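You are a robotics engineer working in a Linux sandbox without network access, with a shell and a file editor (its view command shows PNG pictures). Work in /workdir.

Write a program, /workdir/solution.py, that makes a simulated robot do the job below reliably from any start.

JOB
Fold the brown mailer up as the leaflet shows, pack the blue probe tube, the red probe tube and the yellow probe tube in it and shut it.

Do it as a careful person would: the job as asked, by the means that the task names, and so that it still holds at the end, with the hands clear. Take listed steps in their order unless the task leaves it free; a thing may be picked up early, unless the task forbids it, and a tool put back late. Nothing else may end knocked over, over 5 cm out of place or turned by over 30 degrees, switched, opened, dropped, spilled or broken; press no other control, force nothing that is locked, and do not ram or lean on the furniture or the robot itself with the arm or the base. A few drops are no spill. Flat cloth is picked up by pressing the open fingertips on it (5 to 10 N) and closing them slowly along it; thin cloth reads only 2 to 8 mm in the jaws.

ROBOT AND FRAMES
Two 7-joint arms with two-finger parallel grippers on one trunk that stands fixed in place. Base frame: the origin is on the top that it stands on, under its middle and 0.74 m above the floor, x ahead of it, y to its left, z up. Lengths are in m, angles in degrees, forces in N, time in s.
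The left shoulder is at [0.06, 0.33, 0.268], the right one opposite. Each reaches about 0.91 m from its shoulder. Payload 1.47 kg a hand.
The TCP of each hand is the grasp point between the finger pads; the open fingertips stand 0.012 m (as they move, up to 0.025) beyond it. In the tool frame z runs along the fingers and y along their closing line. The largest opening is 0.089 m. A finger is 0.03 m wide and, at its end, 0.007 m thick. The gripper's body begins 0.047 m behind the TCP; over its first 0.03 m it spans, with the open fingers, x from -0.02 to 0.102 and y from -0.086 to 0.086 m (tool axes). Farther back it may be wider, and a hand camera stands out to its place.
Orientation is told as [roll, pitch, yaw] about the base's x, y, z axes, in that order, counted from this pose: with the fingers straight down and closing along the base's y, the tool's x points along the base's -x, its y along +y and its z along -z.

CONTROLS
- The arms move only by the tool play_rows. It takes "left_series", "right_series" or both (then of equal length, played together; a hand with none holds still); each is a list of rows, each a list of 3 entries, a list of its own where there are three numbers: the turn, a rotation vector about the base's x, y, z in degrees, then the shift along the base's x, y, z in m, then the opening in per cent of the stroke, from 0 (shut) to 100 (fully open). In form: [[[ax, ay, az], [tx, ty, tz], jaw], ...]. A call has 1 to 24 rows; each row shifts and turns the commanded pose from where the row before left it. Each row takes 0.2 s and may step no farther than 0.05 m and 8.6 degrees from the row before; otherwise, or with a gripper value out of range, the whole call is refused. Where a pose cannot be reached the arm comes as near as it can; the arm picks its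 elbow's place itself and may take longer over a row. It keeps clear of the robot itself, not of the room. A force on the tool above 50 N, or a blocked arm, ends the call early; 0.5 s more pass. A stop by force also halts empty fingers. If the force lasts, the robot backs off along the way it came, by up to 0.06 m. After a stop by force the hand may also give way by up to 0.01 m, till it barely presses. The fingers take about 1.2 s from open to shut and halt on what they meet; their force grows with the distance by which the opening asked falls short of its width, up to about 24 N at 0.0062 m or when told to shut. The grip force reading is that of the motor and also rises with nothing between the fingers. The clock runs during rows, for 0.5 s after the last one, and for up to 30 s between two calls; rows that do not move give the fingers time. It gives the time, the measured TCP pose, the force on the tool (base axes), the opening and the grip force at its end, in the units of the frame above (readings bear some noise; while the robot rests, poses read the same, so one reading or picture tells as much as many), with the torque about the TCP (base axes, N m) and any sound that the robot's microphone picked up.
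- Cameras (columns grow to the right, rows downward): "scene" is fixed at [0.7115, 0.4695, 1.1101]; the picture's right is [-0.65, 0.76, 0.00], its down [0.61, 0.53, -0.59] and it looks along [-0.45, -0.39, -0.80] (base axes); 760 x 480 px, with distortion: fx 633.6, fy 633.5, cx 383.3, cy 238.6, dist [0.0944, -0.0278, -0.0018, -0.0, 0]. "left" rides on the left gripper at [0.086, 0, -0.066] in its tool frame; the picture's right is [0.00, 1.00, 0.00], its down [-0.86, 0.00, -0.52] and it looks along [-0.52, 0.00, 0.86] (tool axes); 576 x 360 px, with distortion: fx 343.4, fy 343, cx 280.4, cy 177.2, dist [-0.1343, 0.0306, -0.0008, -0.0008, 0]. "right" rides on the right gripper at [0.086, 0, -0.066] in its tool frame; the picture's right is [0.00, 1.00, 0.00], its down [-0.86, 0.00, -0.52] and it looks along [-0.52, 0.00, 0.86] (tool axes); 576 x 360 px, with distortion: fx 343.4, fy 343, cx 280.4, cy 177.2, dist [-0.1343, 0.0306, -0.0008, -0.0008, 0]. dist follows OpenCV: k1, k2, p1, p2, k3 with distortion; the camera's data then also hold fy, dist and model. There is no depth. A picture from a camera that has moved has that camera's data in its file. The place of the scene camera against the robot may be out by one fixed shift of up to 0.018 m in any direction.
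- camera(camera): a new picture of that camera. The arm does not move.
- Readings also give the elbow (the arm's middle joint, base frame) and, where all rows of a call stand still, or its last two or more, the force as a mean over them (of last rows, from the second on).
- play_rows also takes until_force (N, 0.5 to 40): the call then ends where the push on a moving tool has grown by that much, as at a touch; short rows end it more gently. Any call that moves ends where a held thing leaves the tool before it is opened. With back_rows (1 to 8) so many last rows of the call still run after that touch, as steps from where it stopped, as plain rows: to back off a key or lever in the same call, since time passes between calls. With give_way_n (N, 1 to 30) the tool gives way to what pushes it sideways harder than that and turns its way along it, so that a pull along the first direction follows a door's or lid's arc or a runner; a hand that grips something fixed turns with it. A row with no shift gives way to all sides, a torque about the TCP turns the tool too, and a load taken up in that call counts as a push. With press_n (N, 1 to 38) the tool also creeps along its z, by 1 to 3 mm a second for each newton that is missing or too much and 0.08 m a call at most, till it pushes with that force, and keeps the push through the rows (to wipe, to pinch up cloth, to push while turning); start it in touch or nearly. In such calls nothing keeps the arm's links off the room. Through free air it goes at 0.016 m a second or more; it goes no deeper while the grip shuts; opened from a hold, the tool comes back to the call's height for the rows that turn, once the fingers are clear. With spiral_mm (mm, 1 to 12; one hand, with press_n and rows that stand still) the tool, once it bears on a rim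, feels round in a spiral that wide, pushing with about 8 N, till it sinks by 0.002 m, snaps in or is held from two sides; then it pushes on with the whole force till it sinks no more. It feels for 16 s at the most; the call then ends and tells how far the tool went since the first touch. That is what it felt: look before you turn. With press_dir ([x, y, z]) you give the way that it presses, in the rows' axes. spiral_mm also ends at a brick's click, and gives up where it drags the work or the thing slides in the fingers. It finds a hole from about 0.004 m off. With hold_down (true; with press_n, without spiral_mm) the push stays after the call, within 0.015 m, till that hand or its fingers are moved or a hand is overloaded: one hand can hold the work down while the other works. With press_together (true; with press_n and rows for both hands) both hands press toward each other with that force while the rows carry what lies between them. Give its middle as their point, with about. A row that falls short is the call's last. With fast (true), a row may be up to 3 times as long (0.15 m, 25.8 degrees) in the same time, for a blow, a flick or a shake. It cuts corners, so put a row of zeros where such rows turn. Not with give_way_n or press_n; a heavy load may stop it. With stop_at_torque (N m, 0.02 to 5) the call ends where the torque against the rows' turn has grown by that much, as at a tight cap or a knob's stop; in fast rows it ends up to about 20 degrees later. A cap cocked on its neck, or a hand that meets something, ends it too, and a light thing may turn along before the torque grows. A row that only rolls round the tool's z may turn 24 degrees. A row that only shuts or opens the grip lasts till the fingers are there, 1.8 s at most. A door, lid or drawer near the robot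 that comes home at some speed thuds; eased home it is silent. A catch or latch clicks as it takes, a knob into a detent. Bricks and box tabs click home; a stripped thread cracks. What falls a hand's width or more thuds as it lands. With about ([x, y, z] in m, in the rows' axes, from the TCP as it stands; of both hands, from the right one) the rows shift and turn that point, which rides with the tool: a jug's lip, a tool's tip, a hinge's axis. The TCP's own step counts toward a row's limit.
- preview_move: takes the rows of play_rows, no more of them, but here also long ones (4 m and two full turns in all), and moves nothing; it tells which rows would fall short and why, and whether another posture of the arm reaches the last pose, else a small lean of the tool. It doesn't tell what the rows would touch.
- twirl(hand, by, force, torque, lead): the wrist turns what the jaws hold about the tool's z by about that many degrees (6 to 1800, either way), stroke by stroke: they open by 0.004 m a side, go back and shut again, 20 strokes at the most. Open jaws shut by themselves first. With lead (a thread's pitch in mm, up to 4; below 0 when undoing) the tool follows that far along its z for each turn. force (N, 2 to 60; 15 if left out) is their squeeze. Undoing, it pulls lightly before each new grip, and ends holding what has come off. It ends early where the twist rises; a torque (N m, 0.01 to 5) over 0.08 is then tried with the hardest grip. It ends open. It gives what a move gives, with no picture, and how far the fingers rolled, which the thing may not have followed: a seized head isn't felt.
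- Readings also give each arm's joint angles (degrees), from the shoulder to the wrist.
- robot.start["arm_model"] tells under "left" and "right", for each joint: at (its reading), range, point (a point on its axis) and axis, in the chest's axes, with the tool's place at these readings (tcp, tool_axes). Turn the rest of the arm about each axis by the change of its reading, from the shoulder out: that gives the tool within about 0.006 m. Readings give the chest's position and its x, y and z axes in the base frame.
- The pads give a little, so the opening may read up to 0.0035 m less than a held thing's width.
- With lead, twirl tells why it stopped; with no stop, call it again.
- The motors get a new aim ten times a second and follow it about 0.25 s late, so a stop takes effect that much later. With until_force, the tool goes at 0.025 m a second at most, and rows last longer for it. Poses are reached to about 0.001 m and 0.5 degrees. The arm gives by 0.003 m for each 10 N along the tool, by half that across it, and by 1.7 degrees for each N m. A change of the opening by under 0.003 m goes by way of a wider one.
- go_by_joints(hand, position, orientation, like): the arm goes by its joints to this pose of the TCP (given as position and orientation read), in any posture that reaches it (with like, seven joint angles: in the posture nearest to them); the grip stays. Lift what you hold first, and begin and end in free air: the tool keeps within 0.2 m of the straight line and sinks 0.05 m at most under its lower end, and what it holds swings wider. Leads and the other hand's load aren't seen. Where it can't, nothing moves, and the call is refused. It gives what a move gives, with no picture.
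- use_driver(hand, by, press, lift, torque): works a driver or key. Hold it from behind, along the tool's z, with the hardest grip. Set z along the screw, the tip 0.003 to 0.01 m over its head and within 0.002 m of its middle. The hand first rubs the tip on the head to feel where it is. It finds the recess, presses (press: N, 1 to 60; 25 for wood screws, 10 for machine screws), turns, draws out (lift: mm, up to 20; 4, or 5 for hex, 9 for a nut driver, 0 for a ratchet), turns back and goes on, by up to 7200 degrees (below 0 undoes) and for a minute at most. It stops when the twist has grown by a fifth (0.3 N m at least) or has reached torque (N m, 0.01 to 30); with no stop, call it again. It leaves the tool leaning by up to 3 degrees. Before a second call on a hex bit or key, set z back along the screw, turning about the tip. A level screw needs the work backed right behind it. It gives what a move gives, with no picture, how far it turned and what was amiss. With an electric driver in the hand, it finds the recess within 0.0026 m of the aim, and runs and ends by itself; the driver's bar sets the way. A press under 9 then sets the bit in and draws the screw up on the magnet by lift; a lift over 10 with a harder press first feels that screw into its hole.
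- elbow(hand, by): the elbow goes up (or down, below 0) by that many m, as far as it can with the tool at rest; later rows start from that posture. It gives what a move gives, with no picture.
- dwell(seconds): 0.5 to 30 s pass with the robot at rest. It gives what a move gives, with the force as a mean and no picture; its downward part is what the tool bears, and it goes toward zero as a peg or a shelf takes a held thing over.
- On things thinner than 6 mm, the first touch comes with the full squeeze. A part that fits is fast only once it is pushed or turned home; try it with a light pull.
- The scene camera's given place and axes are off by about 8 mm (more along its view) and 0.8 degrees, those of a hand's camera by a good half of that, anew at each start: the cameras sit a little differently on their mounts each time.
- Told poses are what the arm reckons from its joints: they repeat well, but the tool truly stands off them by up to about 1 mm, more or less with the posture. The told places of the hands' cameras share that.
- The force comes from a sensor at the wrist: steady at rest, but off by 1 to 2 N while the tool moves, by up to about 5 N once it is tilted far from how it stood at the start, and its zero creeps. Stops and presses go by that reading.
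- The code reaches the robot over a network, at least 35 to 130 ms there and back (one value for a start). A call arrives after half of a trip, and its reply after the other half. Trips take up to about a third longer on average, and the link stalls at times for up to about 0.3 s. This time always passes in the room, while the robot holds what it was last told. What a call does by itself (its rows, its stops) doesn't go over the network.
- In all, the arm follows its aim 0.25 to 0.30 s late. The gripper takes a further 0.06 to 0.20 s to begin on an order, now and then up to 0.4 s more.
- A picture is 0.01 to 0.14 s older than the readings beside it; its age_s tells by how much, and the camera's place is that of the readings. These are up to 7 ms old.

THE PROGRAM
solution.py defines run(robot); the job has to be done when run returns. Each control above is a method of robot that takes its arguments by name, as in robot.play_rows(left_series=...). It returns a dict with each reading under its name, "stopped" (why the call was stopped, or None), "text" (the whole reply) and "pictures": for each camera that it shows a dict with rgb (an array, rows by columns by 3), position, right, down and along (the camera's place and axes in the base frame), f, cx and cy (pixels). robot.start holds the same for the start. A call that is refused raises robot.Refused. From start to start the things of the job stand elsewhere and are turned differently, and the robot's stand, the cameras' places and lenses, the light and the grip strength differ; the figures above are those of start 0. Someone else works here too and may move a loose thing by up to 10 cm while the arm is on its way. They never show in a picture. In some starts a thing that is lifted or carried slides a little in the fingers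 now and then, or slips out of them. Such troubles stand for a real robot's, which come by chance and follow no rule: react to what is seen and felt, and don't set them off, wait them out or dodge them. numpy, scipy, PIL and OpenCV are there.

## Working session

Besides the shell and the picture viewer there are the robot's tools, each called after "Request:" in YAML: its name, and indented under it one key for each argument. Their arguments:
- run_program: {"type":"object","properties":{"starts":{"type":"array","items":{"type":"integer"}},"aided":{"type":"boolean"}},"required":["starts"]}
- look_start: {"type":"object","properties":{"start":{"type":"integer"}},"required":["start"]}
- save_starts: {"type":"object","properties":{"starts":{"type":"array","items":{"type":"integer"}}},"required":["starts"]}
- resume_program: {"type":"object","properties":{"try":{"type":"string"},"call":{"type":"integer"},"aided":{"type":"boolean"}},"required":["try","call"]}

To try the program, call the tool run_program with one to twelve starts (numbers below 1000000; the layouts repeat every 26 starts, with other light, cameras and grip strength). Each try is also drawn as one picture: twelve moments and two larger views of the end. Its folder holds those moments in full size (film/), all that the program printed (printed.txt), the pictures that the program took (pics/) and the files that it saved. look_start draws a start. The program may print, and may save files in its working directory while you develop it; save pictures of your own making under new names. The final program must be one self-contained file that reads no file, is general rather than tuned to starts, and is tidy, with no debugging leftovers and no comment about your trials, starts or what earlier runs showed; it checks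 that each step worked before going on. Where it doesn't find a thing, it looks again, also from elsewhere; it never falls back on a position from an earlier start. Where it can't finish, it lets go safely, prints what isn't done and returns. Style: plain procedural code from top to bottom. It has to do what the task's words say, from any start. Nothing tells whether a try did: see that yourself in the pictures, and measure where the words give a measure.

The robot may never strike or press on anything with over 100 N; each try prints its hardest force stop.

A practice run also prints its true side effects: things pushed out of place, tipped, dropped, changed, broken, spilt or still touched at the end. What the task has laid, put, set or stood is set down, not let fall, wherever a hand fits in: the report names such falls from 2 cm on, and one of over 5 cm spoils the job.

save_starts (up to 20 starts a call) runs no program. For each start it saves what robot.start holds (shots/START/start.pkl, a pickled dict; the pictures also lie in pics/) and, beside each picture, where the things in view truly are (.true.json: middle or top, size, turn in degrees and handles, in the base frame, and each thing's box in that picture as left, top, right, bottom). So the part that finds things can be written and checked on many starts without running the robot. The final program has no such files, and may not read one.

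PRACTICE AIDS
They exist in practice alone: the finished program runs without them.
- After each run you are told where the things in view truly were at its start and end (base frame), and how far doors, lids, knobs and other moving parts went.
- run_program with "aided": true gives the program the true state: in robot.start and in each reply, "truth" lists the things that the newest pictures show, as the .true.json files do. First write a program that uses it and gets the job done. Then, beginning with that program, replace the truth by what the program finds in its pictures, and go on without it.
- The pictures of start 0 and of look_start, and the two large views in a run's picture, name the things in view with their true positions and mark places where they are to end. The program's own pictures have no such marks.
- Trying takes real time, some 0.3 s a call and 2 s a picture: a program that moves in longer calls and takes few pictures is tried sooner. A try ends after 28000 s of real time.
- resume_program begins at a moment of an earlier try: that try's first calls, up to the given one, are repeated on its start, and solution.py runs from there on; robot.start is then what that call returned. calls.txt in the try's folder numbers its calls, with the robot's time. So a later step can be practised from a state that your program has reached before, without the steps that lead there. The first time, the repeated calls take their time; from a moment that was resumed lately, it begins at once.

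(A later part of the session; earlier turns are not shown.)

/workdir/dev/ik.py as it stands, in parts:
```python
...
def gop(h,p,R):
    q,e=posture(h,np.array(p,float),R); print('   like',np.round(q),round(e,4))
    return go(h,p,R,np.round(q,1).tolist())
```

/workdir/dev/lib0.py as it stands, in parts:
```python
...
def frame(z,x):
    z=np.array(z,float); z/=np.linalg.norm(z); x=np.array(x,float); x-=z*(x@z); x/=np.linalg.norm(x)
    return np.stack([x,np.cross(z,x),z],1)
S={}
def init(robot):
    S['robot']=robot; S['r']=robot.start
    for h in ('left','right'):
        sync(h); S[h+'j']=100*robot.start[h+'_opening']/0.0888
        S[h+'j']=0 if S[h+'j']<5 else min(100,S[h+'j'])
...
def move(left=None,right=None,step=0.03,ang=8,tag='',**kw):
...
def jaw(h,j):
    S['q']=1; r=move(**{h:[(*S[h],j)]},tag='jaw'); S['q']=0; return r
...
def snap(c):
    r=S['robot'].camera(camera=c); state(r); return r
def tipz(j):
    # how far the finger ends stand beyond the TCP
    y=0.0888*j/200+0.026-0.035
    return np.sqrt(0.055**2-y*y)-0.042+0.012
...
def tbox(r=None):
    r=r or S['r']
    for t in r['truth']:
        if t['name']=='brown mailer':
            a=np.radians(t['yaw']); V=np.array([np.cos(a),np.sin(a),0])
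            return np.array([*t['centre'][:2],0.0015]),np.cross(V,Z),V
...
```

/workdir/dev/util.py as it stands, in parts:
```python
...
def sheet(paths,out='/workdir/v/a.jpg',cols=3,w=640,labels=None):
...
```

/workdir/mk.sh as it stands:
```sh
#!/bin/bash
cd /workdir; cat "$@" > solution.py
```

View /workdir/v/a.jpg

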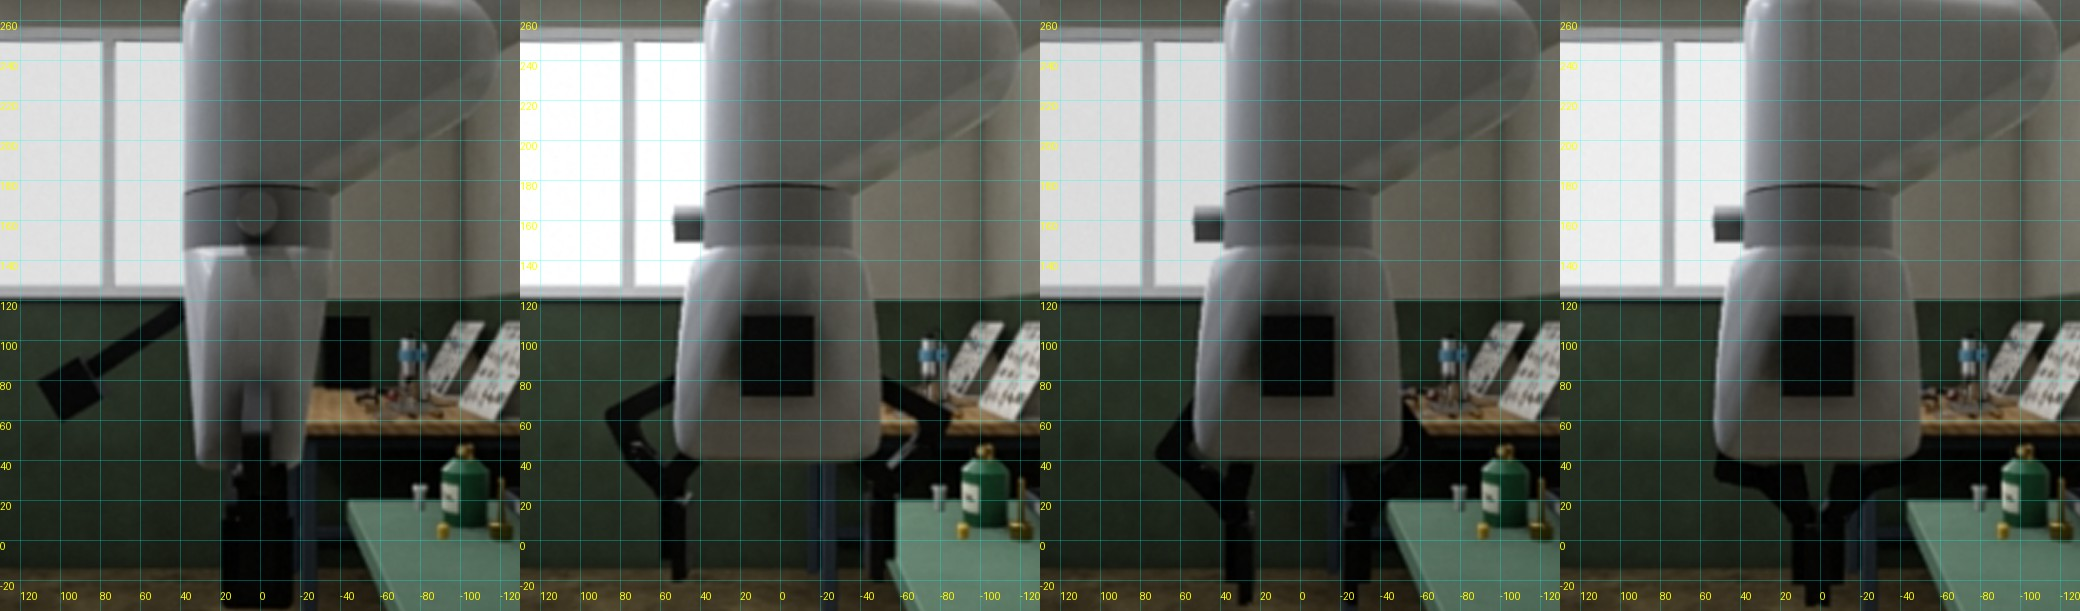

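```bash
cd /workdir; cat > dev/lib1.py <<'EOF'
B={}
def setbox(C,U,V): B['C']=np.array([C[0],C[1],0.]); B['M']=np.stack([U,V,Z],1)
def P(u,v,z): return B['C']+B['M']@np.array([u,v,z])/1000
def T(back,cam): return frame(-B['M']@np.array(back,float),B['M']@np.array(cam,float))
def lean(az,tilt):
    a,t=np.radians(az),np.radians(tilt); return [np.cos(a)*np.sin(t),np.sin(a)*np.sin(t),np.cos(t)]
def tip(p,R,j=0,x=0,y=0): return (p-R@[x/1000,y/1000,tipz(j)],R,j)
def cs(a): return np.cos(np.radians(a)),np.sin(np.radians(a))
def up(h,z=0.12): return move(**{h:[(np.r_[S[h][0][:2],z],S[h][1])]})
def hold(h,q,R,j,f,x=0):
    p=tip(q,R,j,x)[0]
    move(**{h:[(p+Z*0.03,R,j),(p+Z*0.006,R,j)]})
    move(**{h:[(p-Z*0.008,R)]},step=0.004,until_force=2)
    return move(**{h:[S[h]]*5},press_n=f,hold_down=True,press_dir=[0,0,-1])
def info(h): print('   q',S['r'][h+'_joint angles'],'elbow',S['r'][h+'_elbow'])
EOF
cat > dev/e8.py <<'EOF'
def run(robot):
    init(robot); S['q']=1
    setbox(*tbox())
    Rh=T([0,0,1],[-1,0,0])
    gop('left',[0.45,0.2,0.15],frame([-0.64,0,-0.77],[1,0,0]))
    gop('right',P(-30,0,100),Rh)
    hold('right',P(-30,0,3),Rh,100,15)
    setbox([0.295,0.15],np.array([1.,0,0]),np.array([0,1.,0]))
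    Rh=T([0,0,1],[-1,0,0])
    move(right=[(np.r_[P(-30,0,0)[:2],S['right'][0][2]],Rh)],step=0.01,press_n=15,hold_down=True,press_dir=[0,0,-1])
    move(right=[S['right']]*4,press_n=22,hold_down=True,press_dir=[0,0,-1])
    snap('left'); setbox(*tbox()); S['q']=0
    R=T(lean(0,42),[1,0,0])
    def front(a):
        c,s=cs(a); ce,se=cs(min(a,48) if a>48 else 48)
        if a>48: ce,se=c,s
        return tip(P(49+58.5*c+1.5*s-11*ce,25,1.5+58.5*s-1.5*c-11*se),R,0,-16)
    p=front(-4)[0]
    move(left=[(p+[0.03,0,0.05],R,0),(p+[0.03,0,0],R,0),front(-4)])
    for a0,a1 in ((0,40),(40,90),(90,135),(135,142),(142,150)):
        move(left=[front(a) for a in np.linspace(a0,a1,8)]); snap('left')
    move(left=[front(a) for a in np.linspace(140,60,6)]); snap('left'); snap('scene')
    up('left',0.15); up('right',0.12)
    Rh=T(lean(-90,25),[0,-1,0])
    gop('right',P(14,-190,120),Rh)
    hold('right',P(14,-172,3),Rh,45,22,x=16)
    R=T([0,0,1],[1,0,0])
    def back(a,r=207):
        c,s=cs(a); d=np.interp(a,[0,30,90,110],[2.2,6,10,0]); r2=r-np.interp(a,[90,110],[0,14])
        return tip(P(-49-r2*c-1.5*s,0,1.5+r2*s-d*0.9+(1.5 if a<3 else 0)*0.8),R,0,16)
    gop('left',P(-100,0,150),R)
    move(left=[(back(0,215)[0]+Z*0.1,R),back(0,215)]); info('left')
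    move(left=[back(0,200)],step=0.004,until_force=3); snap('left')
    r0=-(S['left'][0]+0.016*B['M'][:,0]-P(-49,0,0))@B['M'][:,0]*1000; print('r0',r0)
    for a0,a1 in ((0,5),(5,15),(15,40),(40,90),(90,120),(120,140),(140,150)):
        move(left=[back(a,r0-0.5) for a in np.linspace(a0,a1,8)]); snap('left')
    snap('scene')
    move(left=[back(a,r0) for a in np.linspace(140,65,12)]); snap('left'); snap('scene')
EOF
./mk.sh dev/lib0.py dev/ik.py dev/lib1.py dev/e8.py
```

```text
(no output)
```

Request:
run_program:
  starts: [5]
  aided: true

```text
start 5: the program ran to its end; ended at 68 s after 50 calls; force stops 1, the hardest at 50 N; side effects: mailer left side is still touched; picture: runs/014_start5/film.png
truly, at the start (base frame, m): brown mailer middle [0.27, 0.134, 0.002], turned 90.0 degrees; blue probe tube middle [0.093, -0.12, 0.009], turned -179.0 degrees; red probe tube middle [0.178, -0.173, 0.009], turned 173.0 degrees; yellow probe tube middle [0.231, -0.255, 0.009], turned 178.0 degrees; brown mailer front wall middle [0.348, 0.133, 0.002], turned to -0.0 degrees (shut 90.0, open 0.0); brown mailer left front ear middle [0.347, -0.004, 0.002], turned to -0.0 degrees (shut 90.0, open 0.0); brown mailer right front ear middle [0.347, 0.271, 0.002], turned to -0.0 degrees (shut 90.0, open 0.0); brown mailer left outer wall middle [0.27, -0.015, 0.002], turned to -0.0 degrees (shut 90.0, open 0.0); brown mailer left wall top middle [0.27, -0.048, 0.002], turned to 0.0 degrees (shut 90.0, open 0.0); brown mailer left inner wall middle [0.27, -0.08, 0.002], turned to 0.0 degrees (shut 90.0, open 0.0); brown mailer right outer wall middle [0.27, 0.283, 0.002], turned to -0.0 degrees (shut 90.0, open 0.0); brown mailer back wall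 middle [0.191, 0.134, 0.002], turned to -0.0 degrees (shut 90.0, open 0.0); brown mailer left back ear middle [0.193, -0.004, 0.002], turned to 0.0 degrees (shut 90.0, open 0.0); brown mailer right wall top middle [0.27, 0.315, 0.002], turned to 0.0 degrees (shut 90.0, open 0.0); brown mailer right inner wall middle [0.27, 0.347, 0.002], turned to 0.0 degrees (shut 90.0, open 0.0); brown mailer lid middle [0.115, 0.134, 0.002], turned to -0.0 degrees (shut 90.0, open 0.0)
truly, at the end (base frame, m): brown mailer middle [0.292, 0.147, 0.002], turned 90.0 degrees; blue probe tube middle [0.093, -0.12, 0.009], turned -179.0 degrees; brown mailer inside top [0.288, 0.147, 0.003], turned 90.0 degrees; red probe tube middle [0.178, -0.173, 0.009], turned 173.0 degrees; yellow probe tube middle [0.231, -0.255, 0.009], turned 178.0 degrees; brown mailer left wall top middle [0.293, -0.035, 0.002], turned to 1.2 degrees (shut 90.0, open 0.0); brown mailer left outer wall middle [0.293, -0.002, 0.002], turned to -0.0 degrees (shut 90.0, open 0.0); brown mailer left front ear middle [0.348, 0.01, 0.029], turned to -0.7 degrees (shut 90.0, open 0.0); brown mailer back wall middle [0.213, 0.146, 0.002], turned to -0.0 degrees (shut 90.0, open 0.0); brown mailer left inner wall middle [0.293, -0.067, 0.002], turned to 0.0 degrees (shut 90.0, open 0.0); brown mailer lid middle [0.136, 0.146, 0.002], turned to 0.2 degrees (shut 90.0, open 0.0); brown mailer left back ear middle [0.216, 0.009, 0.002], turned to 0.3 degrees (shut 90.0, open 0.0); brown mailer front wall middle [0.347, 0.147, 0.03], turned to 77.9 degrees (shut 90.0, open 0.0); brown mailer right back ear middle [0.214, 0.283, 0.002], turned to 0.4 degrees (shut 90.0, open 0.0); brown mailer tuck flap middle [0.063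, 0.145, 0.002], turned to 0.0 degrees (shut 90.0, open 0.0); brown mailer left lid wing middle [0.137, 0.016, 0.002], turned to 0.1 degrees (shut 90.0, open 0.0)
truly, parts that move: brown mailer front wall turns from 90 (shut) to 0 (open) degrees: -0 at the start, -0 to 138.5 on the way, 77.9 at the end; brown mailer left front ear turns from 90 (shut) to 0 (open) degrees: -0 at the start, -7.5 to -0 on the way, -0.7 at the end; brown mailer right front ear turns from 90 (shut) to 0 (open) degrees: -0 at the start, -7.5 to 0.2 on the way, -0.7 at the end; brown mailer left outer wall turns from 90 (shut) to 0 (open) degrees: -0 at the start, -0.1 to 0.5 on the way, -0 at the end; brown mailer left wall top turns from 90 (shut) to 0 (open) degrees: 0 at the start, 0 to 1.2 on the way, 1.2 at the end; brown mailer left inner wall turns from 90 (shut) to 0 (open) degrees: 0 at the start, 0 to 0 on the way, 0 at the end; brown mailer right outer wall turns from 90 (shut) to 0 (open) degrees: -0 at the start, -0 to 0.7 on the way, 0.5 at the end; brown mailer back wall turns from 90 (shut) to 0 (open) degrees: -0 at the start, -0 to 0.6 on the way, -0 at the end
, 0.0312] F[-0.7, -0.2, 0.7] o0.0396 
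[40.0]  r:[0.3059, -0.0213, 0.0303] F[-3.7, -4.5, 21.1] o0.0413 
   like [ 55. -49.  -0. 169.  -0.  60.  55.] 0.0
[42.9] go l:[0.2053, 0.145, 0.16] F[0.0, -0.2, 0.2] o0.0 ['the left forearm leant on something, up to 104 N', 'stopped (left hand): the arm was blocked (forearm on something outside); the commanded pose is now t']
   q [43.4, -41.5, 8.3, 162.3, 5.9, 63.9, 46.4] elbow [-0.058, 0.4311, 0.522]
[45.4]  l:[0.2131, 0.1504, 0.1587] F[-0.2, -0.1, -0.1] o0.0 ['the left forearm leant on something, up to 177 N', 'stopped in row 1 (left hand): the arm was blocked (forearm on something outside); the commanded pose']
   q [44.0, -40.4, 6.2, 161.9, 3.4, 63.7, 48.3] elbow [-0.052, 0.43, 0.5249]
[49.2]  l:[0.1842, 0.149, 0.1373] F[0.0, -0.2, -0.1] o0.0 ['the left forearm leant on something, up to 56 N', 'stopped in row 11 (left hand): the arm was blocked (forearm on something outside); the commanded pos']
     M [0.292, 0.147, 0.002] yaw 90.0 tilt 0, fw=78 F [0.0, -0.2, -0.1] [-0.8, 0.4, 0.3]
r0 41.800000000000004
[51.0]  l:[0.1841, 0.1462, 0.027] F[0.5, 0.3, 0.7] o0.0 ['stopped in row 6 (left hand): the force on the tool passed its limit at 50 N (the readings are from ']
     M [0.292, 0.147, 0.002] yaw 90.0 tilt 0, fw=78 F [0.5, 0.3, 0.7] [-1.0, 0.3, 0.1]
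[53.2]  l:[0.1849, 0.146, 0.0325] F[-0.2, 0.0, 0.0] o0.0 
     M [0.292, 0.147, 0.002] yaw 90.0 tilt 0 F [-0.2, 0.0, 0.0] [-1.1, 0.2, 0.1]
[55.5]  l:[0.1932, 0.1455, 0.0463] F[-0.1, 0.0, 0.0] o0.0 
     M [0.292, 0.147, 0.002] yaw 90.0 tilt 0 F [-0.1, 0.0, 0.0] [-0.8, 0.0, 0.1]
[57.8]  l:[0.2239, 0.1459, 0.0578] F[-0.1, -0.1, 0.0] o0.0 
     M [0.292, 0.147, 0.002] yaw 90.0 tilt 0, fw=78 F [-0.1, -0.1, 0.0] [-0.6, 0.0, 0.2]
[60.1]  l:[0.2385, 0.1458, 0.0491] F[0.3, 0.0, 0.1] o0.0 
     M [0.292, 0.147, 0.002] yaw 90.0 tilt 0, fw=78 F [0.3, 0.0, 0.1] [-0.5, 0.1, 0.3]
[62.4]  l:[0.2452, 0.146, 0.0432] F[0.0, 0.3, -0.1] o0.0 
     M [0.292, 0.147, 0.002] yaw 90.0 tilt 0, fw=78 F [0.0, 0.3, -0.1] [-0.7, -0.2, 0.2]
[64.6]  l:[0.2481, 0.1461, 0.0397] F[-0.3, 0.0, 0.0] o0.0 
     M [0.292, 0.147, 0.002] yaw 90.0 tilt 0, fw=78 F [-0.3, 0.0, 0.0] [-0.7, 0.1, 0.2]
     M [0.292, 0.147, 0.002] yaw 90.0 tilt 0, fw=78 F [-0.3, 0.0, 0.0] [-0.7, 0.1, 0.2]
[67.8]  l:[0.2067, 0.1466, 0.0557] F[0.2, 0.2, 0.2] o0.0 
     M [0.292, 0.147, 0.002] yaw 90.0 tilt 0, fw=78 F [0.2, 0.2, 0.2] [-0.7, -0.3, 0.2]
     M [0.292, 0.147, 0.002] yaw 90.0 tilt 0, fw=78 F [0.2, 0.2, 0.2] [-0.7, -0.3, 0.2]
```

```bash
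cd /workdir; head -32 runs/014_start5/printed.txt | cut -c1-200; cd dev; python3 -c "
from util import *
f=sorted(glob.glob('../runs/014_start5/pics/*scene.png')); print(f)
sheet(f[1:3],cols=2,w=760)"
```

```text
   like [12. 26.  1. 97.  8. 96. 11.] 0.0
   q [12.0, 25.8, 1.5, 97.2, 8.1, 95.9, 11.8] elbow [0.231, 0.2921, 0.509]
   like [  69.   15.    0.  121.   -0.   44. -111.] 0.0
   q [66.9, 15.3, 2.1, 120.3, -1.0, 44.7, -110.4] elbow [0.108, -0.212, 0.5371]
     M [0.291, 0.146, 0.002] yaw 90.0 tilt 0 F [0.1, -0.2, -0.1] [-6.0, -5.7, 22.6]
[14.8]  l:[0.4191, 0.1703, -0.0055] F[0.0, -0.2, -0.1] o0.0 
[17.0]  l:[0.4095, 0.1713, 0.0377] F[5.6, -0.2, -2.1] o0.0 
     M [0.291, 0.147, 0.002] yaw 90.0 tilt 0, fw=35 F [5.6, -0.2, -2.1] [-5.9, -5.4, 22.2]
[19.3]  l:[0.3731, 0.1714, 0.0584] F[5.3, 1.2, 0.9] o0.0 
     M [0.291, 0.147, 0.002] yaw 90.0 tilt 0, fw=84 F [5.3, 1.2, 0.9] [-5.8, -5.0, 21.8]
[21.6]  l:[0.3378, 0.1712, 0.0457] F[2.9, 1.3, 3.9] o0.0 
     M [0.291, 0.147, 0.002] yaw 90.0 tilt 0, fw=130 F [2.9, 1.3, 3.9] [-5.9, -5.1, 21.8]
[23.8]  l:[0.3343, 0.1709, 0.0424] F[3.1, 1.6, 5.5] o0.0 
     M [0.291, 0.147, 0.002] yaw 90.0 tilt 0, fw=135, lfe=-2, rfe=-2 F [3.1, 1.6, 5.5] [-5.9, -5.0, 21.9]
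[26.2]  l:[0.3331, 0.1709, 0.0406] F[5.0, 2.2, 13.6] o0.0 
     M [0.291, 0.147, 0.002] yaw 90.0 tilt 0, fw=138, lfe=-8, rfe=-8 F [5.0, 2.2, 13.6] [-5.8, -4.9, 21.9]
[28.1]  l:[0.3934, 0.1711, 0.049] F[0.2, 0.0, -0.1] o0.0 
     M [0.291, 0.147, 0.002] yaw 90.0 tilt 0, fw=78 F [0.2, 0.0, -0.1] [-5.6, -4.8, 21.4]
     M [0.291, 0.147, 0.002] yaw 90.0 tilt 0, fw=78 F [0.2, 0.0, -0.1] [-5.6, -4.8, 21.4]
[29.6]  l:[0.3936, 0.171, 0.1505] F[0.3, -0.1, -0.1] o0.0 
[30.6]  r:[0.2646, 0.1507, 0.0258] F[0.6, 1.6, 2.9] o0.0888 ['stopped in row 3 (right hand): the held thing left the tool; the commanded pose is now the measured ']
   like [ 50. -16.  -5. 158.  41.  25.  99.] 0.0
[35.5] go r:[0.3051, -0.0444, 0.1199] F[-0.7, 0.3, -0.6] o0.0888 
   q [47.4, -15.5, -2.1, 158.2, 42.9, 25.3, 98.0] elbow [0.0418, -0.3521, 0.5637]
[37.0]  r:[0.3048, -0.0214, 0.0372] F[-0.3, -0.1, -0.5] o0.0396 
[38.5]  r:[0.3049, -0.0218, 0.0312] F[-0.7, -0.2, 0.7] o0.0396 
[40.0]  r:[0.3059, -0.0213, 0.0303] F[-3.7, -4.5, 21.1] o0.0413 
   like [ 55. -49.  -0. 169.  -0.  60.  55.] 0.0
[42.9] go l:[0.2053, 0.145, 0.16] F[0.0, -0.2, 0.2] o0.0 ['the left forearm leant on something, up to 104 N', 'stopped (left hand): the arm was blocked (forearm on something outside); the commanded po
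   q [43.4, -41.5, 8.3, 162.3, 5.9, 63.9, 46.4] elbow [-0.058, 0.4311, 0.522]
[45.4]  l:[0.2131, 0.1504, 0.1587] F[-0.2, -0.1, -0.1] o0.0 ['the left forearm leant on something, up to 177 N', 'stopped in row 1 (left hand): the arm was blocked (forearm on something outside); the 
   q [44.0, -40.4, 6.2, 161.9, 3.4, 63.7, 48.3] elbow [-0.052, 0.43, 0.5249]
['../runs/014_start5/pics/000_scene.png', '../runs/014_start5/pics/026_scene.png', '../runs/014_start5/pics/056_scene.png', '../runs/014_start5/pics/059_scene.png']
```

View /workdir/v/a.jpg

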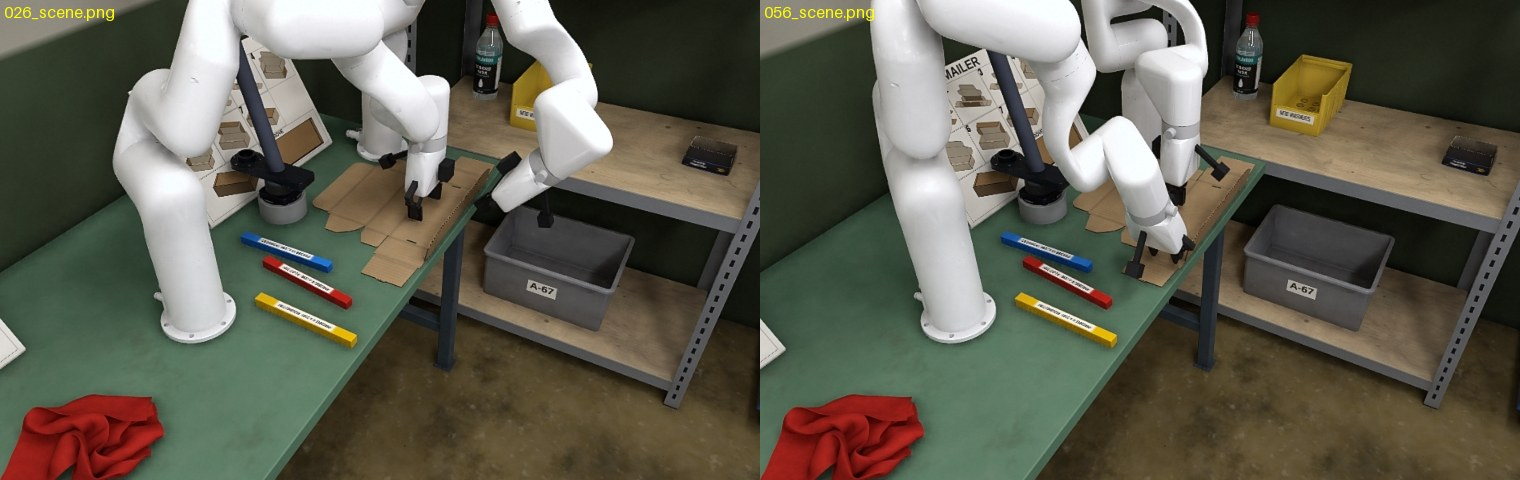

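```bash
cd /workdir; cat >> dev/lib1.py <<'EOF'
def up(h,z=0.12):
    p=np.r_[S[h][0][:2],z]; R=S[h][1]
    r=move(**{h:[(p,R)]})
    if r['stopped']: r=move(**{h:[(p,R)]})
def place(x,y,yaw):
    c,s=cs(yaw); setbox([x,y],np.array([s,-c,0]),np.array([c,s,0]))
def drag(h,poses,f=12):
    p,R=S[h]; l=B['M'].T@(p-B['C']); Rl=B['M'].T@R; way=[]
    for q in poses:
        place(*q); way.append((B['C']+B['M']@l,B['M']@Rl))
    return move(**{h:way},step=0.015,ang=6,press_n=f,press_dir=[0,0,-1])
def wall_push(H,sg,L,v,R,a,el):
    c,s=cs(a); ce,se=cs(max(a,el))
    return tip(P(sg*(H+L*c+1.5*s-11*ce),v,1.5+L*s-1.5*c-11*se),R,0,-16)
EOF
cat > dev/e9.py <<'EOF'
def run(robot):
    init(robot); S['q']=1
    setbox(*tbox()); edge=0.35
    Rh=T([0,0,1],[-1,0,0])
    gop('left',[0.47,0.2,0.15],frame([-0.64,0,-0.77],[1,0,0]))
    gop('right',P(-30,0,100),Rh)
    hold('right',P(-30,0,3),Rh,100,12)
    drag('right',[(edge-0.055,0.16,90)])
    move(right=[S['right']]*4,press_n=22,hold_down=True,press_dir=[0,0,-1])
    snap('left'); setbox(*tbox())
    R=T(lean(0,42),[1,0,0])
    front=lambda a:wall_push(49,1,58.5,20,R,a,48)
    p=front(-4)[0]
    move(left=[(p+[0.03,0,0.05],R,0),(p+[0.03,0,0],R,0),front(-4)])
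    move(left=[front(a) for a in np.linspace(0,150,24)]); snap('left')
    move(left=[front(a) for a in np.linspace(140,60,6)]+[(np.array([0.55,0.2,0.15]),R)]); snap('left')
    S['q']=0
    drag('right',[(edge-0.085,0.16,a) for a in np.linspace(90,-90,31)]); info('right'); snap('left'); snap('scene')
    setbox(*tbox())
    up('right',0.12)
    Rh=T(lean(90,25),[0,1,0])
    move(right=[(P(14,190,120),Rh)]); info('right')
    hold('right',P(14,172,3),Rh,45,22,x=16)
    R=T(lean(180,38),[-1,0,0])
    back=lambda a:wall_push(49,-1,207,20,R,a,52)
    p=back(-4)[0]
    move(left=[(p+[0.03,0,0.05],R,0),(p+[0.03,0,0],R,0),back(-4)]); info('left')
    for a0,a1 in ((0,15),(15,40),(40,90),(90,120),(120,140),(140,155)):
        move(left=[back(a) for a in np.linspace(a0,a1,8)]); snap('left')
    snap('scene'); info('left')
    move(left=[back(a) for a in np.linspace(140,65,12)]); snap('left'); snap('scene')
EOF
./mk.sh dev/lib0.py dev/ik.py dev/lib1.py dev/e9.py
```

```text
(no output)
```

Request:
run_program:
  starts: [5]
  aided: true

```text
start 5: the program ran to its end; ended at 60 s after 41 calls; force stops 2, the hardest at 51 N; side effects: none; picture: runs/015_start5/film.png
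truly, at the start (base frame, m): brown mailer middle [0.27, 0.134, 0.002], turned 90.0 degrees; blue probe tube middle [0.093, -0.12, 0.009], turned -179.0 degrees; red probe tube middle [0.178, -0.173, 0.009], turned 173.0 degrees; yellow probe tube middle [0.231, -0.255, 0.009], turned 178.0 degrees; brown mailer front wall middle [0.348, 0.133, 0.002], turned to -0.0 degrees (shut 90.0, open 0.0); brown mailer left front ear middle [0.347, -0.004, 0.002], turned to -0.0 degrees (shut 90.0, open 0.0); brown mailer right front ear middle [0.347, 0.271, 0.002], turned to -0.0 degrees (shut 90.0, open 0.0); brown mailer left outer wall middle [0.27, -0.015, 0.002], turned to -0.0 degrees (shut 90.0, open 0.0); brown mailer left wall top middle [0.27, -0.048, 0.002], turned to 0.0 degrees (shut 90.0, open 0.0); brown mailer left inner wall middle [0.27, -0.08, 0.002], turned to 0.0 degrees (shut 90.0, open 0.0); brown mailer right outer wall middle [0.27, 0.283, 0.002], turned to -0.0 degrees (shut 90.0, open 0.0); brown mailer back wall middle [0.191, 0.134, 0.002], turned to -0.0 degrees (shut 90.0, open 0.0); brown mailer left back ear middle [0.193, -0.004, 0.002], turned to 0.0 degrees (shut 90.0, open 0.0); brown mailer right wall top middle [0.27, 0.315, 0.002], turned to 0.0 degrees (shut 90.0, open 0.0); brown mailer right inner wall middle [0.27, 0.347, 0.002], turned to 0.0 degrees (shut 90.0, open 0.0); brown mailer lid middle [0.115, 0.134, 0.002], turned to -0.0 degrees (shut 90.0, open 0.0)
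truly, at the end (base frame, m): brown mailer middle [0.278, 0.154, 0.002], turned 84.0 degrees; blue probe tube middle [0.093, -0.12, 0.009], turned -179.0 degrees; brown mailer inside top [0.274, 0.155, 0.003], turned 84.0 degrees; red probe tube middle [0.178, -0.173, 0.009], turned 173.0 degrees; yellow probe tube middle [0.231, -0.255, 0.009], turned 178.0 degrees; brown mailer front wall middle [0.344, 0.148, 0.025], turned to 54.5 degrees (shut 90.0, open 0.0); brown mailer left front ear middle [0.329, 0.011, 0.024], turned to -0.8 degrees (shut 90.0, open 0.0); brown mailer right front ear middle [0.357, 0.284, 0.024], turned to -0.8 degrees (shut 90.0, open 0.0); brown mailer back wall middle [0.2, 0.162, 0.002], turned to 0.0 degrees (shut 90.0, open 0.0); brown mailer left outer wall middle [0.263, 0.006, 0.002], turned to 0.4 degrees (shut 90.0, open 0.0); brown mailer right outer wall middle [0.293, 0.302, 0.002], turned to 0.3 degrees (shut 90.0, open 0.0); brown mailer left back ear middle [0.188, 0.025, 0.002], turned to 0.1 degrees (shut 90.0, open 0.0); brown mailer left wall top middle [0.26, -0.027, 0.002], turned to -0.0 degrees (shut 90.0, open 0.0); brown mailer right wall top middle [0.297, 0.335, 0.002], turned to -0.0 degrees (shut 90.0, open 0.0); brown mailer right back ear middle [0.215, 0.298, 0.002], turned to 0.1 degrees (shut 90.0, open 0.0); brown mailer lid middle [0.123, 0.17, 0.002], turned to -0.0 degrees (shut 90.0, open 0.0)
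truly, parts that move: brown mailer front wall turns from 90 (shut) to 0 (open) degrees: -0 at the start, -0 to 138.6 on the way, 54.5 at the end; brown mailer left front ear turns from 90 (shut) to 0 (open) degrees: -0 at the start, -7 to -0 on the way, -0.8 at the end; brown mailer right front ear turns from 90 (shut) to 0 (open) degrees: -0 at the start, -7 to -0 on the way, -0.8 at the end; brown mailer left outer wall turns from 90 (shut) to 0 (open) degrees: -0 at the start, -0 to 0.5 on the way, 0.4 at the end; brown mailer left wall top turns from 90 (shut) to 0 (open) degrees: 0 at the start, 0 to 0 on the way, -0 at the end; brown mailer left inner wall turns from 90 (shut) to 0 (open) degrees: 0 at the start, 0 to 0 on the way, -0 at the end; brown mailer right outer wall turns from 90 (shut) to 0 (open) degrees: -0 at the start, -0 to 0.3 on the way, 0.3 at the end; brown mailer back wall turns from 90 (shut) to 0 (open) degrees: -0 at the start, -0 to 0.4 on the way, 0 at the end
mit at 50 N (the readings are fro']
   q [5.3, -10.4, -4.9, 157.0, 47.1, 57.4, 43.8] elbow [0.0591, 0.335, 0.5661]
[50.0]  l:[0.3253, 0.2051, 0.0956] F[-0.3, -0.3, -0.2] o0.0 ['the left forearm leant on something, up to 57 N', 'stopped in row 1 (left hand): the arm was blocked (forearm on something outside); the commanded pose']
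     M [0.278, 0.154, 0.002] yaw 84.0 tilt 0, fw=54 F [-0.3, -0.3, -0.2] [-0.5, 0.7, -0.2]
[50.9]  l:[0.3258, 0.2067, 0.0945] F[0.2, 0.0, 0.1] o0.0 ['the left forearm leant on something, up to 23 N', 'stopped in row 1 (left hand): the arm was blocked (forearm on something outside); the commanded pose']
     M [0.278, 0.154, 0.002] yaw 84.0 tilt 0, fw=54 F [0.2, 0.0, 0.1] [-0.3, 0.2, 0.0]
[51.8]  l:[0.3249, 0.2063, 0.0941] F[0.1, 0.3, 0.1] o0.0 ['the left forearm leant on something, up to 40 N', 'stopped in row 2 (left hand): the arm was blocked (forearm on something outside); the commanded pose']
     M [0.278, 0.154, 0.002] yaw 84.0 tilt 0, fw=54 F [0.1, 0.3, 0.1] [-0.5, 0.4, -0.4]
[53.7]  l:[0.3243, 0.2094, 0.091] F[-0.1, -0.1, 0.2] o0.0 ['the left forearm leant on something, up to 58 N', 'stopped in row 1 (left hand): the arm was blocked (forearm on something outside); the commanded pose']
     M [0.278, 0.154, 0.002] yaw 84.0 tilt 0, fw=54 F [-0.1, -0.1, 0.2] [-0.5, 0.1, -0.5]
[55.5]  l:[0.323, 0.2093, 0.0931] F[-0.3, 0.2, 0.3] o0.0 ['the left forearm leant on something, up to 31 N', 'stopped in row 2 (left hand): the arm was blocked (hand on the other arm); the commanded pose is now']
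     M [0.278, 0.154, 0.002] yaw 84.0 tilt 0, fw=54 F [-0.3, 0.2, 0.3] [-0.2, -0.3, -0.5]
[58.4]  l:[0.3354, 0.2038, 0.111] F[-0.1, 0.6, 1.3] o0.0 ['left hand out of reach, approached as far as the arm can: row 7 (row 7: the arm would meet the other', 'stopped in row 8 (right hand): the force on the tool passed its limit at 51 N (the readings are from']
     M [0.278, 0.154, 0.002] yaw 84.0 tilt 0, fw=54 F [-0.1, 0.6, 1.3] [-1.3, -1.0, -0.6]
     M [0.278, 0.154, 0.002] yaw 84.0 tilt 0, fw=54 F [-0.1, 0.6, 1.3] [-1.3, -1.0, -0.6]
   q [15.1, -33.7, 0.9, 175.8, 76.4, 28.1, 73.6] elbow [-0.055, 0.36, 0.541]
[60.2]  l:[0.3395, 0.2002, 0.1187] F[-7.1, 38.0, -7.6] o0.0 ['left hand out of reach, approached as far as the arm can: row 5 (row 5: the arm would meet the other']
     M [0.278, 0.154, 0.002] yaw 84.0 tilt 0, fw=54 F [-7.1, 38.0, -7.6] [6.6, -37.4, 8.1]
     M [0.278, 0.154, 0.002] yaw 84.0 tilt 0, fw=54 F [-7.1, 38.0, -7.6] [6.6, -37.4, 8.1]
```

```bash
cd /workdir; head -22 runs/015_start5/printed.txt | cut -c1-300; head -20 runs/015_start5/calls.txt | tr '\n' ';'
```

```text
   like [12. 29.  1. 92.  8. 98. 11.] 0.0
   q [12.2, 29.5, 0.7, 91.5, 8.1, 97.9, 11.3] elbow [0.246, 0.2891, 0.497]
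   like [  69.   15.    0.  121.   -0.   44. -111.] 0.0
   q [67.4, 15.0, 1.3, 120.7, -0.5, 44.2, -111.2] elbow [0.1069, -0.213, 0.538]
     M [0.287, 0.15, 0.002] yaw 90.0 tilt 0 F [0.2, -0.1, -0.2] [-5.8, -6.1, 22.7]
     M [0.288, 0.151, 0.002] yaw 91.0 tilt 0, fw=139, lfe=-7, rfe=-7 F [5.0, 1.4, 15.1] [-5.8, -5.6, 22.5]
     M [0.288, 0.151, 0.002] yaw 91.0 tilt 0, fw=71 F [0.1, 0.0, -0.1] [-5.1, -4.8, 21.1]
[30.8]  r:[0.2728, 0.1857, 0.0115] F[-3.5, -0.4, 10.7] o0.0916 
[36.2]  r:[0.2931, 0.1604, 0.004] F[-1.0, 4.1, 10.1] o0.0916 
[38.0]  r:[0.2914, 0.1488, 0.0011] F[1.1, 3.8, 9.6] o0.0912 
   q [91.1, 35.7, -27.8, 113.7, 27.6, 36.2, 45.1] elbow [0.0799, -0.121, 0.4792]
     M [0.279, 0.156, 0.002] yaw 84.0 tilt 0, fw=54 F [0.2, -0.1, -0.2] [1.1, 3.8, 9.6]
     M [0.279, 0.156, 0.002] yaw 84.0 tilt 0, fw=54 F [0.2, -0.1, -0.2] [1.1, 3.8, 9.6]
[39.1]  r:[0.2913, 0.148, 0.0211] F[-0.1, 1.5, 2.1] o0.0892 ['stopped in row 3 (right hand): the held thing left the tool; the commanded pose is now the measured ']
[40.5]  r:[0.2902, 0.1459, 0.1136] F[-0.6, 0.3, 0.0] o0.0888 
[41.5]  r:[0.2919, 0.1685, 0.1139] F[-0.7, -0.4, -0.6] o0.0888 ['right hand out of reach, approached as far as the arm can: row 2 (row 2: the arm would meet the othe']
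   q [92.0, 28.1, -31.6, 102.7, 18.3, 57.5, 43.1] elbow [0.081, -0.152, 0.5052]
[42.9]  r:[0.2924, 0.1695, 0.1137] F[-0.5, -0.5, -0.6] o0.0396 ['right hand out of reach, approached as far as the arm can: row 1 (row 1: the arm would meet the othe']
[43.8]  r:[0.2923, 0.1694, 0.1136] F[-0.4, -0.4, -0.6] o0.0396 ['right hand out of reach, approached as far as the arm can: row 1 (row 1: the arm would meet the othe']
[45.4]  r:[0.2919, 0.1695, 0.0827] F[-0.5, 0.0, -0.1] o0.0396 
[48.1]  l:[0.3248, 0.203, 0.0973] F[-0.1, 0.1, 0.5] o0.0 ['left hand out of reach, approached as far as the arm can: row 12 (row 12: the arm would meet the rob', 'stopped in row 12 (right hand): the force on the tool passed its limit at 50 N (the readings are fro']
   q [5.3, -10.4, -4.9, 157.0, 47.1, 57.4, 43.8] elbow [0.0591, 0.335, 0.5661]
1 4.0 s go_by_joints;2 6.6 s go_by_joints;3 8.9 s play_rows;4 10.2 s play_rows;5 11.8 s play_rows;6 13.0 s play_rows;7 14.4 s play_rows;8 14.4 s camera;9 16.6 s play_rows;10 22.1 s play_rows;11 22.1 s camera;12 25.3 s play_rows;13 25.4 s camera;14 30.8 s play_rows;15 36.2 s play_rows;16 38.0 s play_rows;17 38.1 s camera;18 38.1 s camera;19 39.1 s play_rows;20 40.5 s play_rows;
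```

```bash
cd /workdir/dev; ls ../runs/015_start5/pics | grep png | head -12 | tr '\n' ' '; ls ../runs/015_start5/film; python3 -c "
from util import *
f=sorted(glob.glob('../runs/015_start5/film/*.png'))
g=sorted(x for x in glob.glob('../runs/015_start5/pics/*.png') if '000' not in x)
sheet(f[4:8]+g[3:5],cols=3,w=640)"
```

```text
000_left.png 000_right.png 000_scene.png 010_left.png 014_left.png 016_left.png 022_left.png 023_scene.png 034_left.png 036_left.png 038_left.png 040_left.png 00_0s.png
01_7s.png
02_12s.png
03_22s.png
04_31s.png
05_36s.png
06_44s.png
07_50s.png
08_56s.png
09_59s.png
10_60s.png
11_60s.png
```

View /workdir/v/a.jpg

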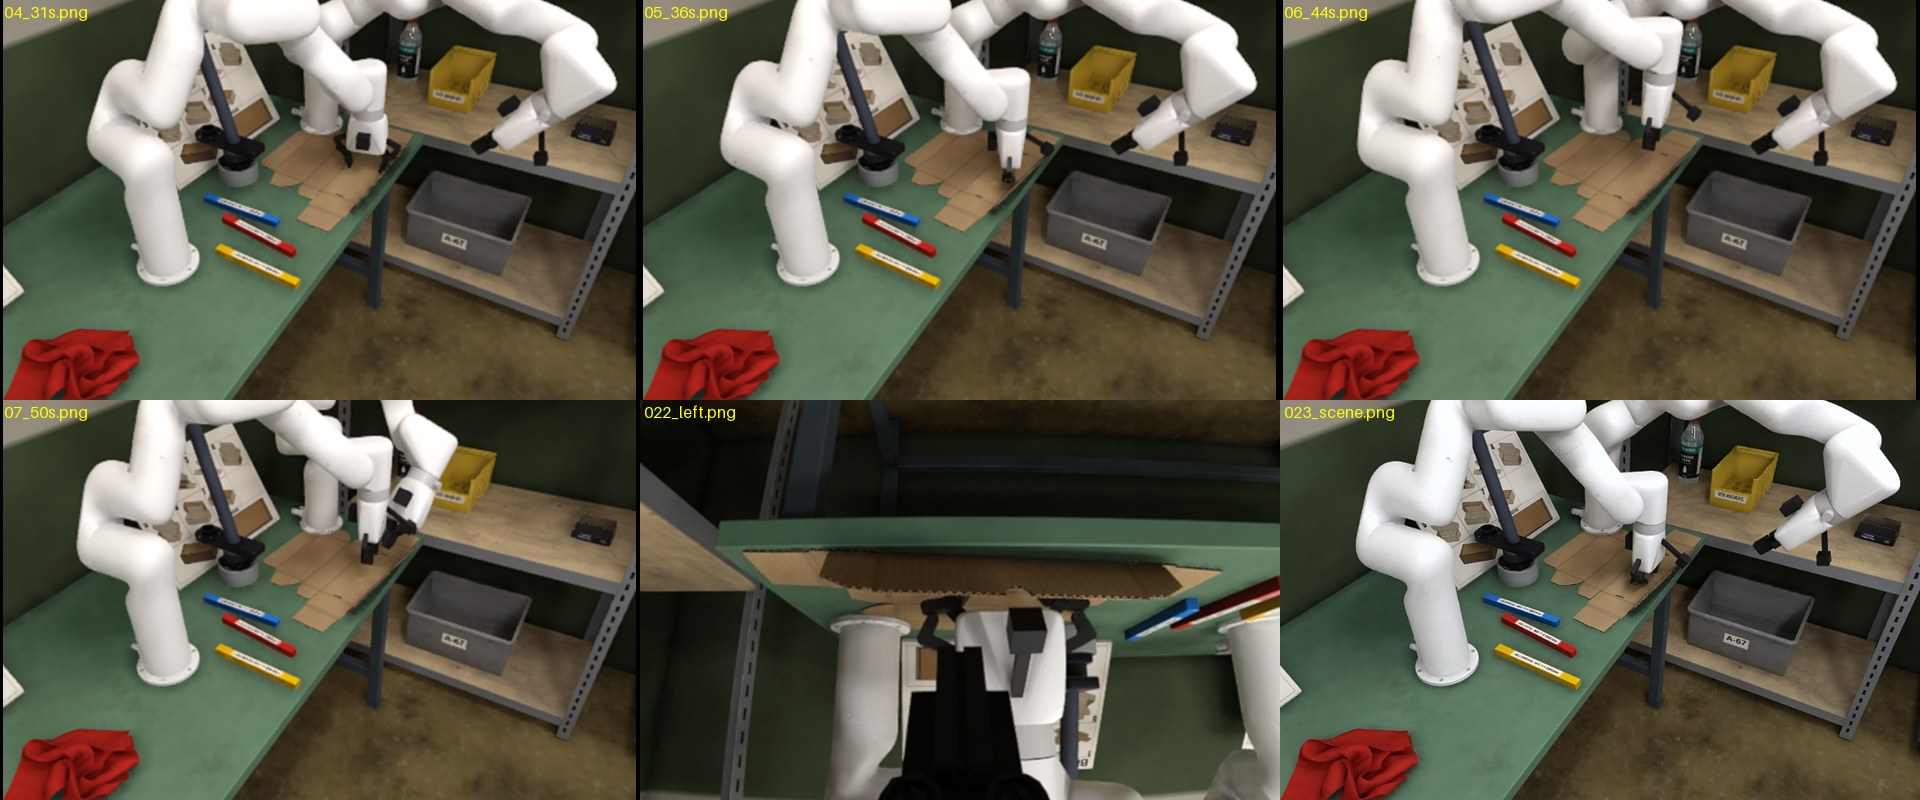

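```bash
cd /workdir; cat >> dev/lib1.py <<'EOF'
_move=move
def move(*a,ok=False,**kw):
    r=_move(*a,**kw)
    t=r['text']
    if r['stopped'] and 'held thing left' in t and 'until_force' not in kw:
        kw={k:(v[-1:] if k in ('left','right') else v) for k,v in kw.items()}; return _move(*a,**kw)
    if (r['stopped'] and not ok and 'until_force' not in kw) or 'leant' in t or 'passed its limit' in t:
        print([l for l in t.split('\n') if not l.startswith(('truth','chest','left_f','right_f','left_g','right_g'))]); snap('scene'); raise SystemExit
    return r
def carry(h,poses,**kw):
    p,R=S[h]; l=B['M'].T@(p-B['C']); Rl=B['M'].T@R; way=[]
    for q in poses:
        place(*q); way.append((B['C']+B['M']@l,B['M']@Rl))
    return move(**{h:way},step=0.02,ang=8,**kw)
EOF
cat > dev/e9.py <<'EOF'
def run(robot):
    init(robot); S['q']=1
    setbox(*tbox()); edge=0.35
    Rh=T([0,0,1],[-1,0,0]); R=T([0,0,1],[1,0,0])
    gop('left',P(150,25,100),R)
    gop('right',P(-30,15,100),Rh); jaw('left',0); S['q']=0
    hold('right',P(-30,15,3),Rh,100,24)
    def front(a,L):
        c,s=cs(a); t=np.interp(a,[8,45],[0,42]); R=T(lean(0,t),[1,0,0]); ce,se=cs(max(a,90-t)); d=np.interp(a,[0,8,40],[1.2,4,11])
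        if a<90-t: ce,se=cs(90-t)
        return tip(P(49+L*c+1.5*s-d*ce,25,1.5+L*s-1.5*c+1.7*(a<1)-d*se),R,0,-16)
    move(left=[front(0,70),front(0,64)])
    move(left=[front(0,50)],step=0.004,until_force=6); 
    L=(S['left'][0]-P(49+16,0,0))@B['M'][:,0]*1000; print('L',L); snap('left')
    for a0,a1,e in ((0,4,0.8),(4,8,1.2),(8,16,1.5),(16,40,1.5),(40,90,1),(90,152,0)):
        move(left=[front(a,L-e) for a in np.linspace(a0,a1,6)[1:]]); snap('left')
    robot.dwell(seconds=8)
    move(left=[front(a,58) for a in np.linspace(140,60,6)]+[(np.array([0.55,0.2,0.15]),S['left'][1])]); snap('left')
    setbox(*tbox()); up('right',0.12)
    Rp=T(lean(0,10),[0,1,0])
    move(right=[(P(60,0,120),Rp,50),(P(57,0,45),Rp,50)]); jaw('right',0); snap('left'); info('right')
    carry('right',[(edge-0.075,0.16,90)]); snap('left')
    carry('right',[(edge-0.075,0.16,a) for a in np.linspace(90,30,9)]); snap('left'); info('right')
    carry('right',[(edge-0.085,0.16,a) for a in np.linspace(30,-30,9)]); snap('left'); info('right')
    carry('right',[(edge-0.085,0.16,a) for a in np.linspace(-30,-90,9)]); snap('left'); info('right'); snap('scene')
EOF
./mk.sh dev/lib0.py dev/ik.py dev/lib1.py dev/e9.py
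```

```text
(no output)
```

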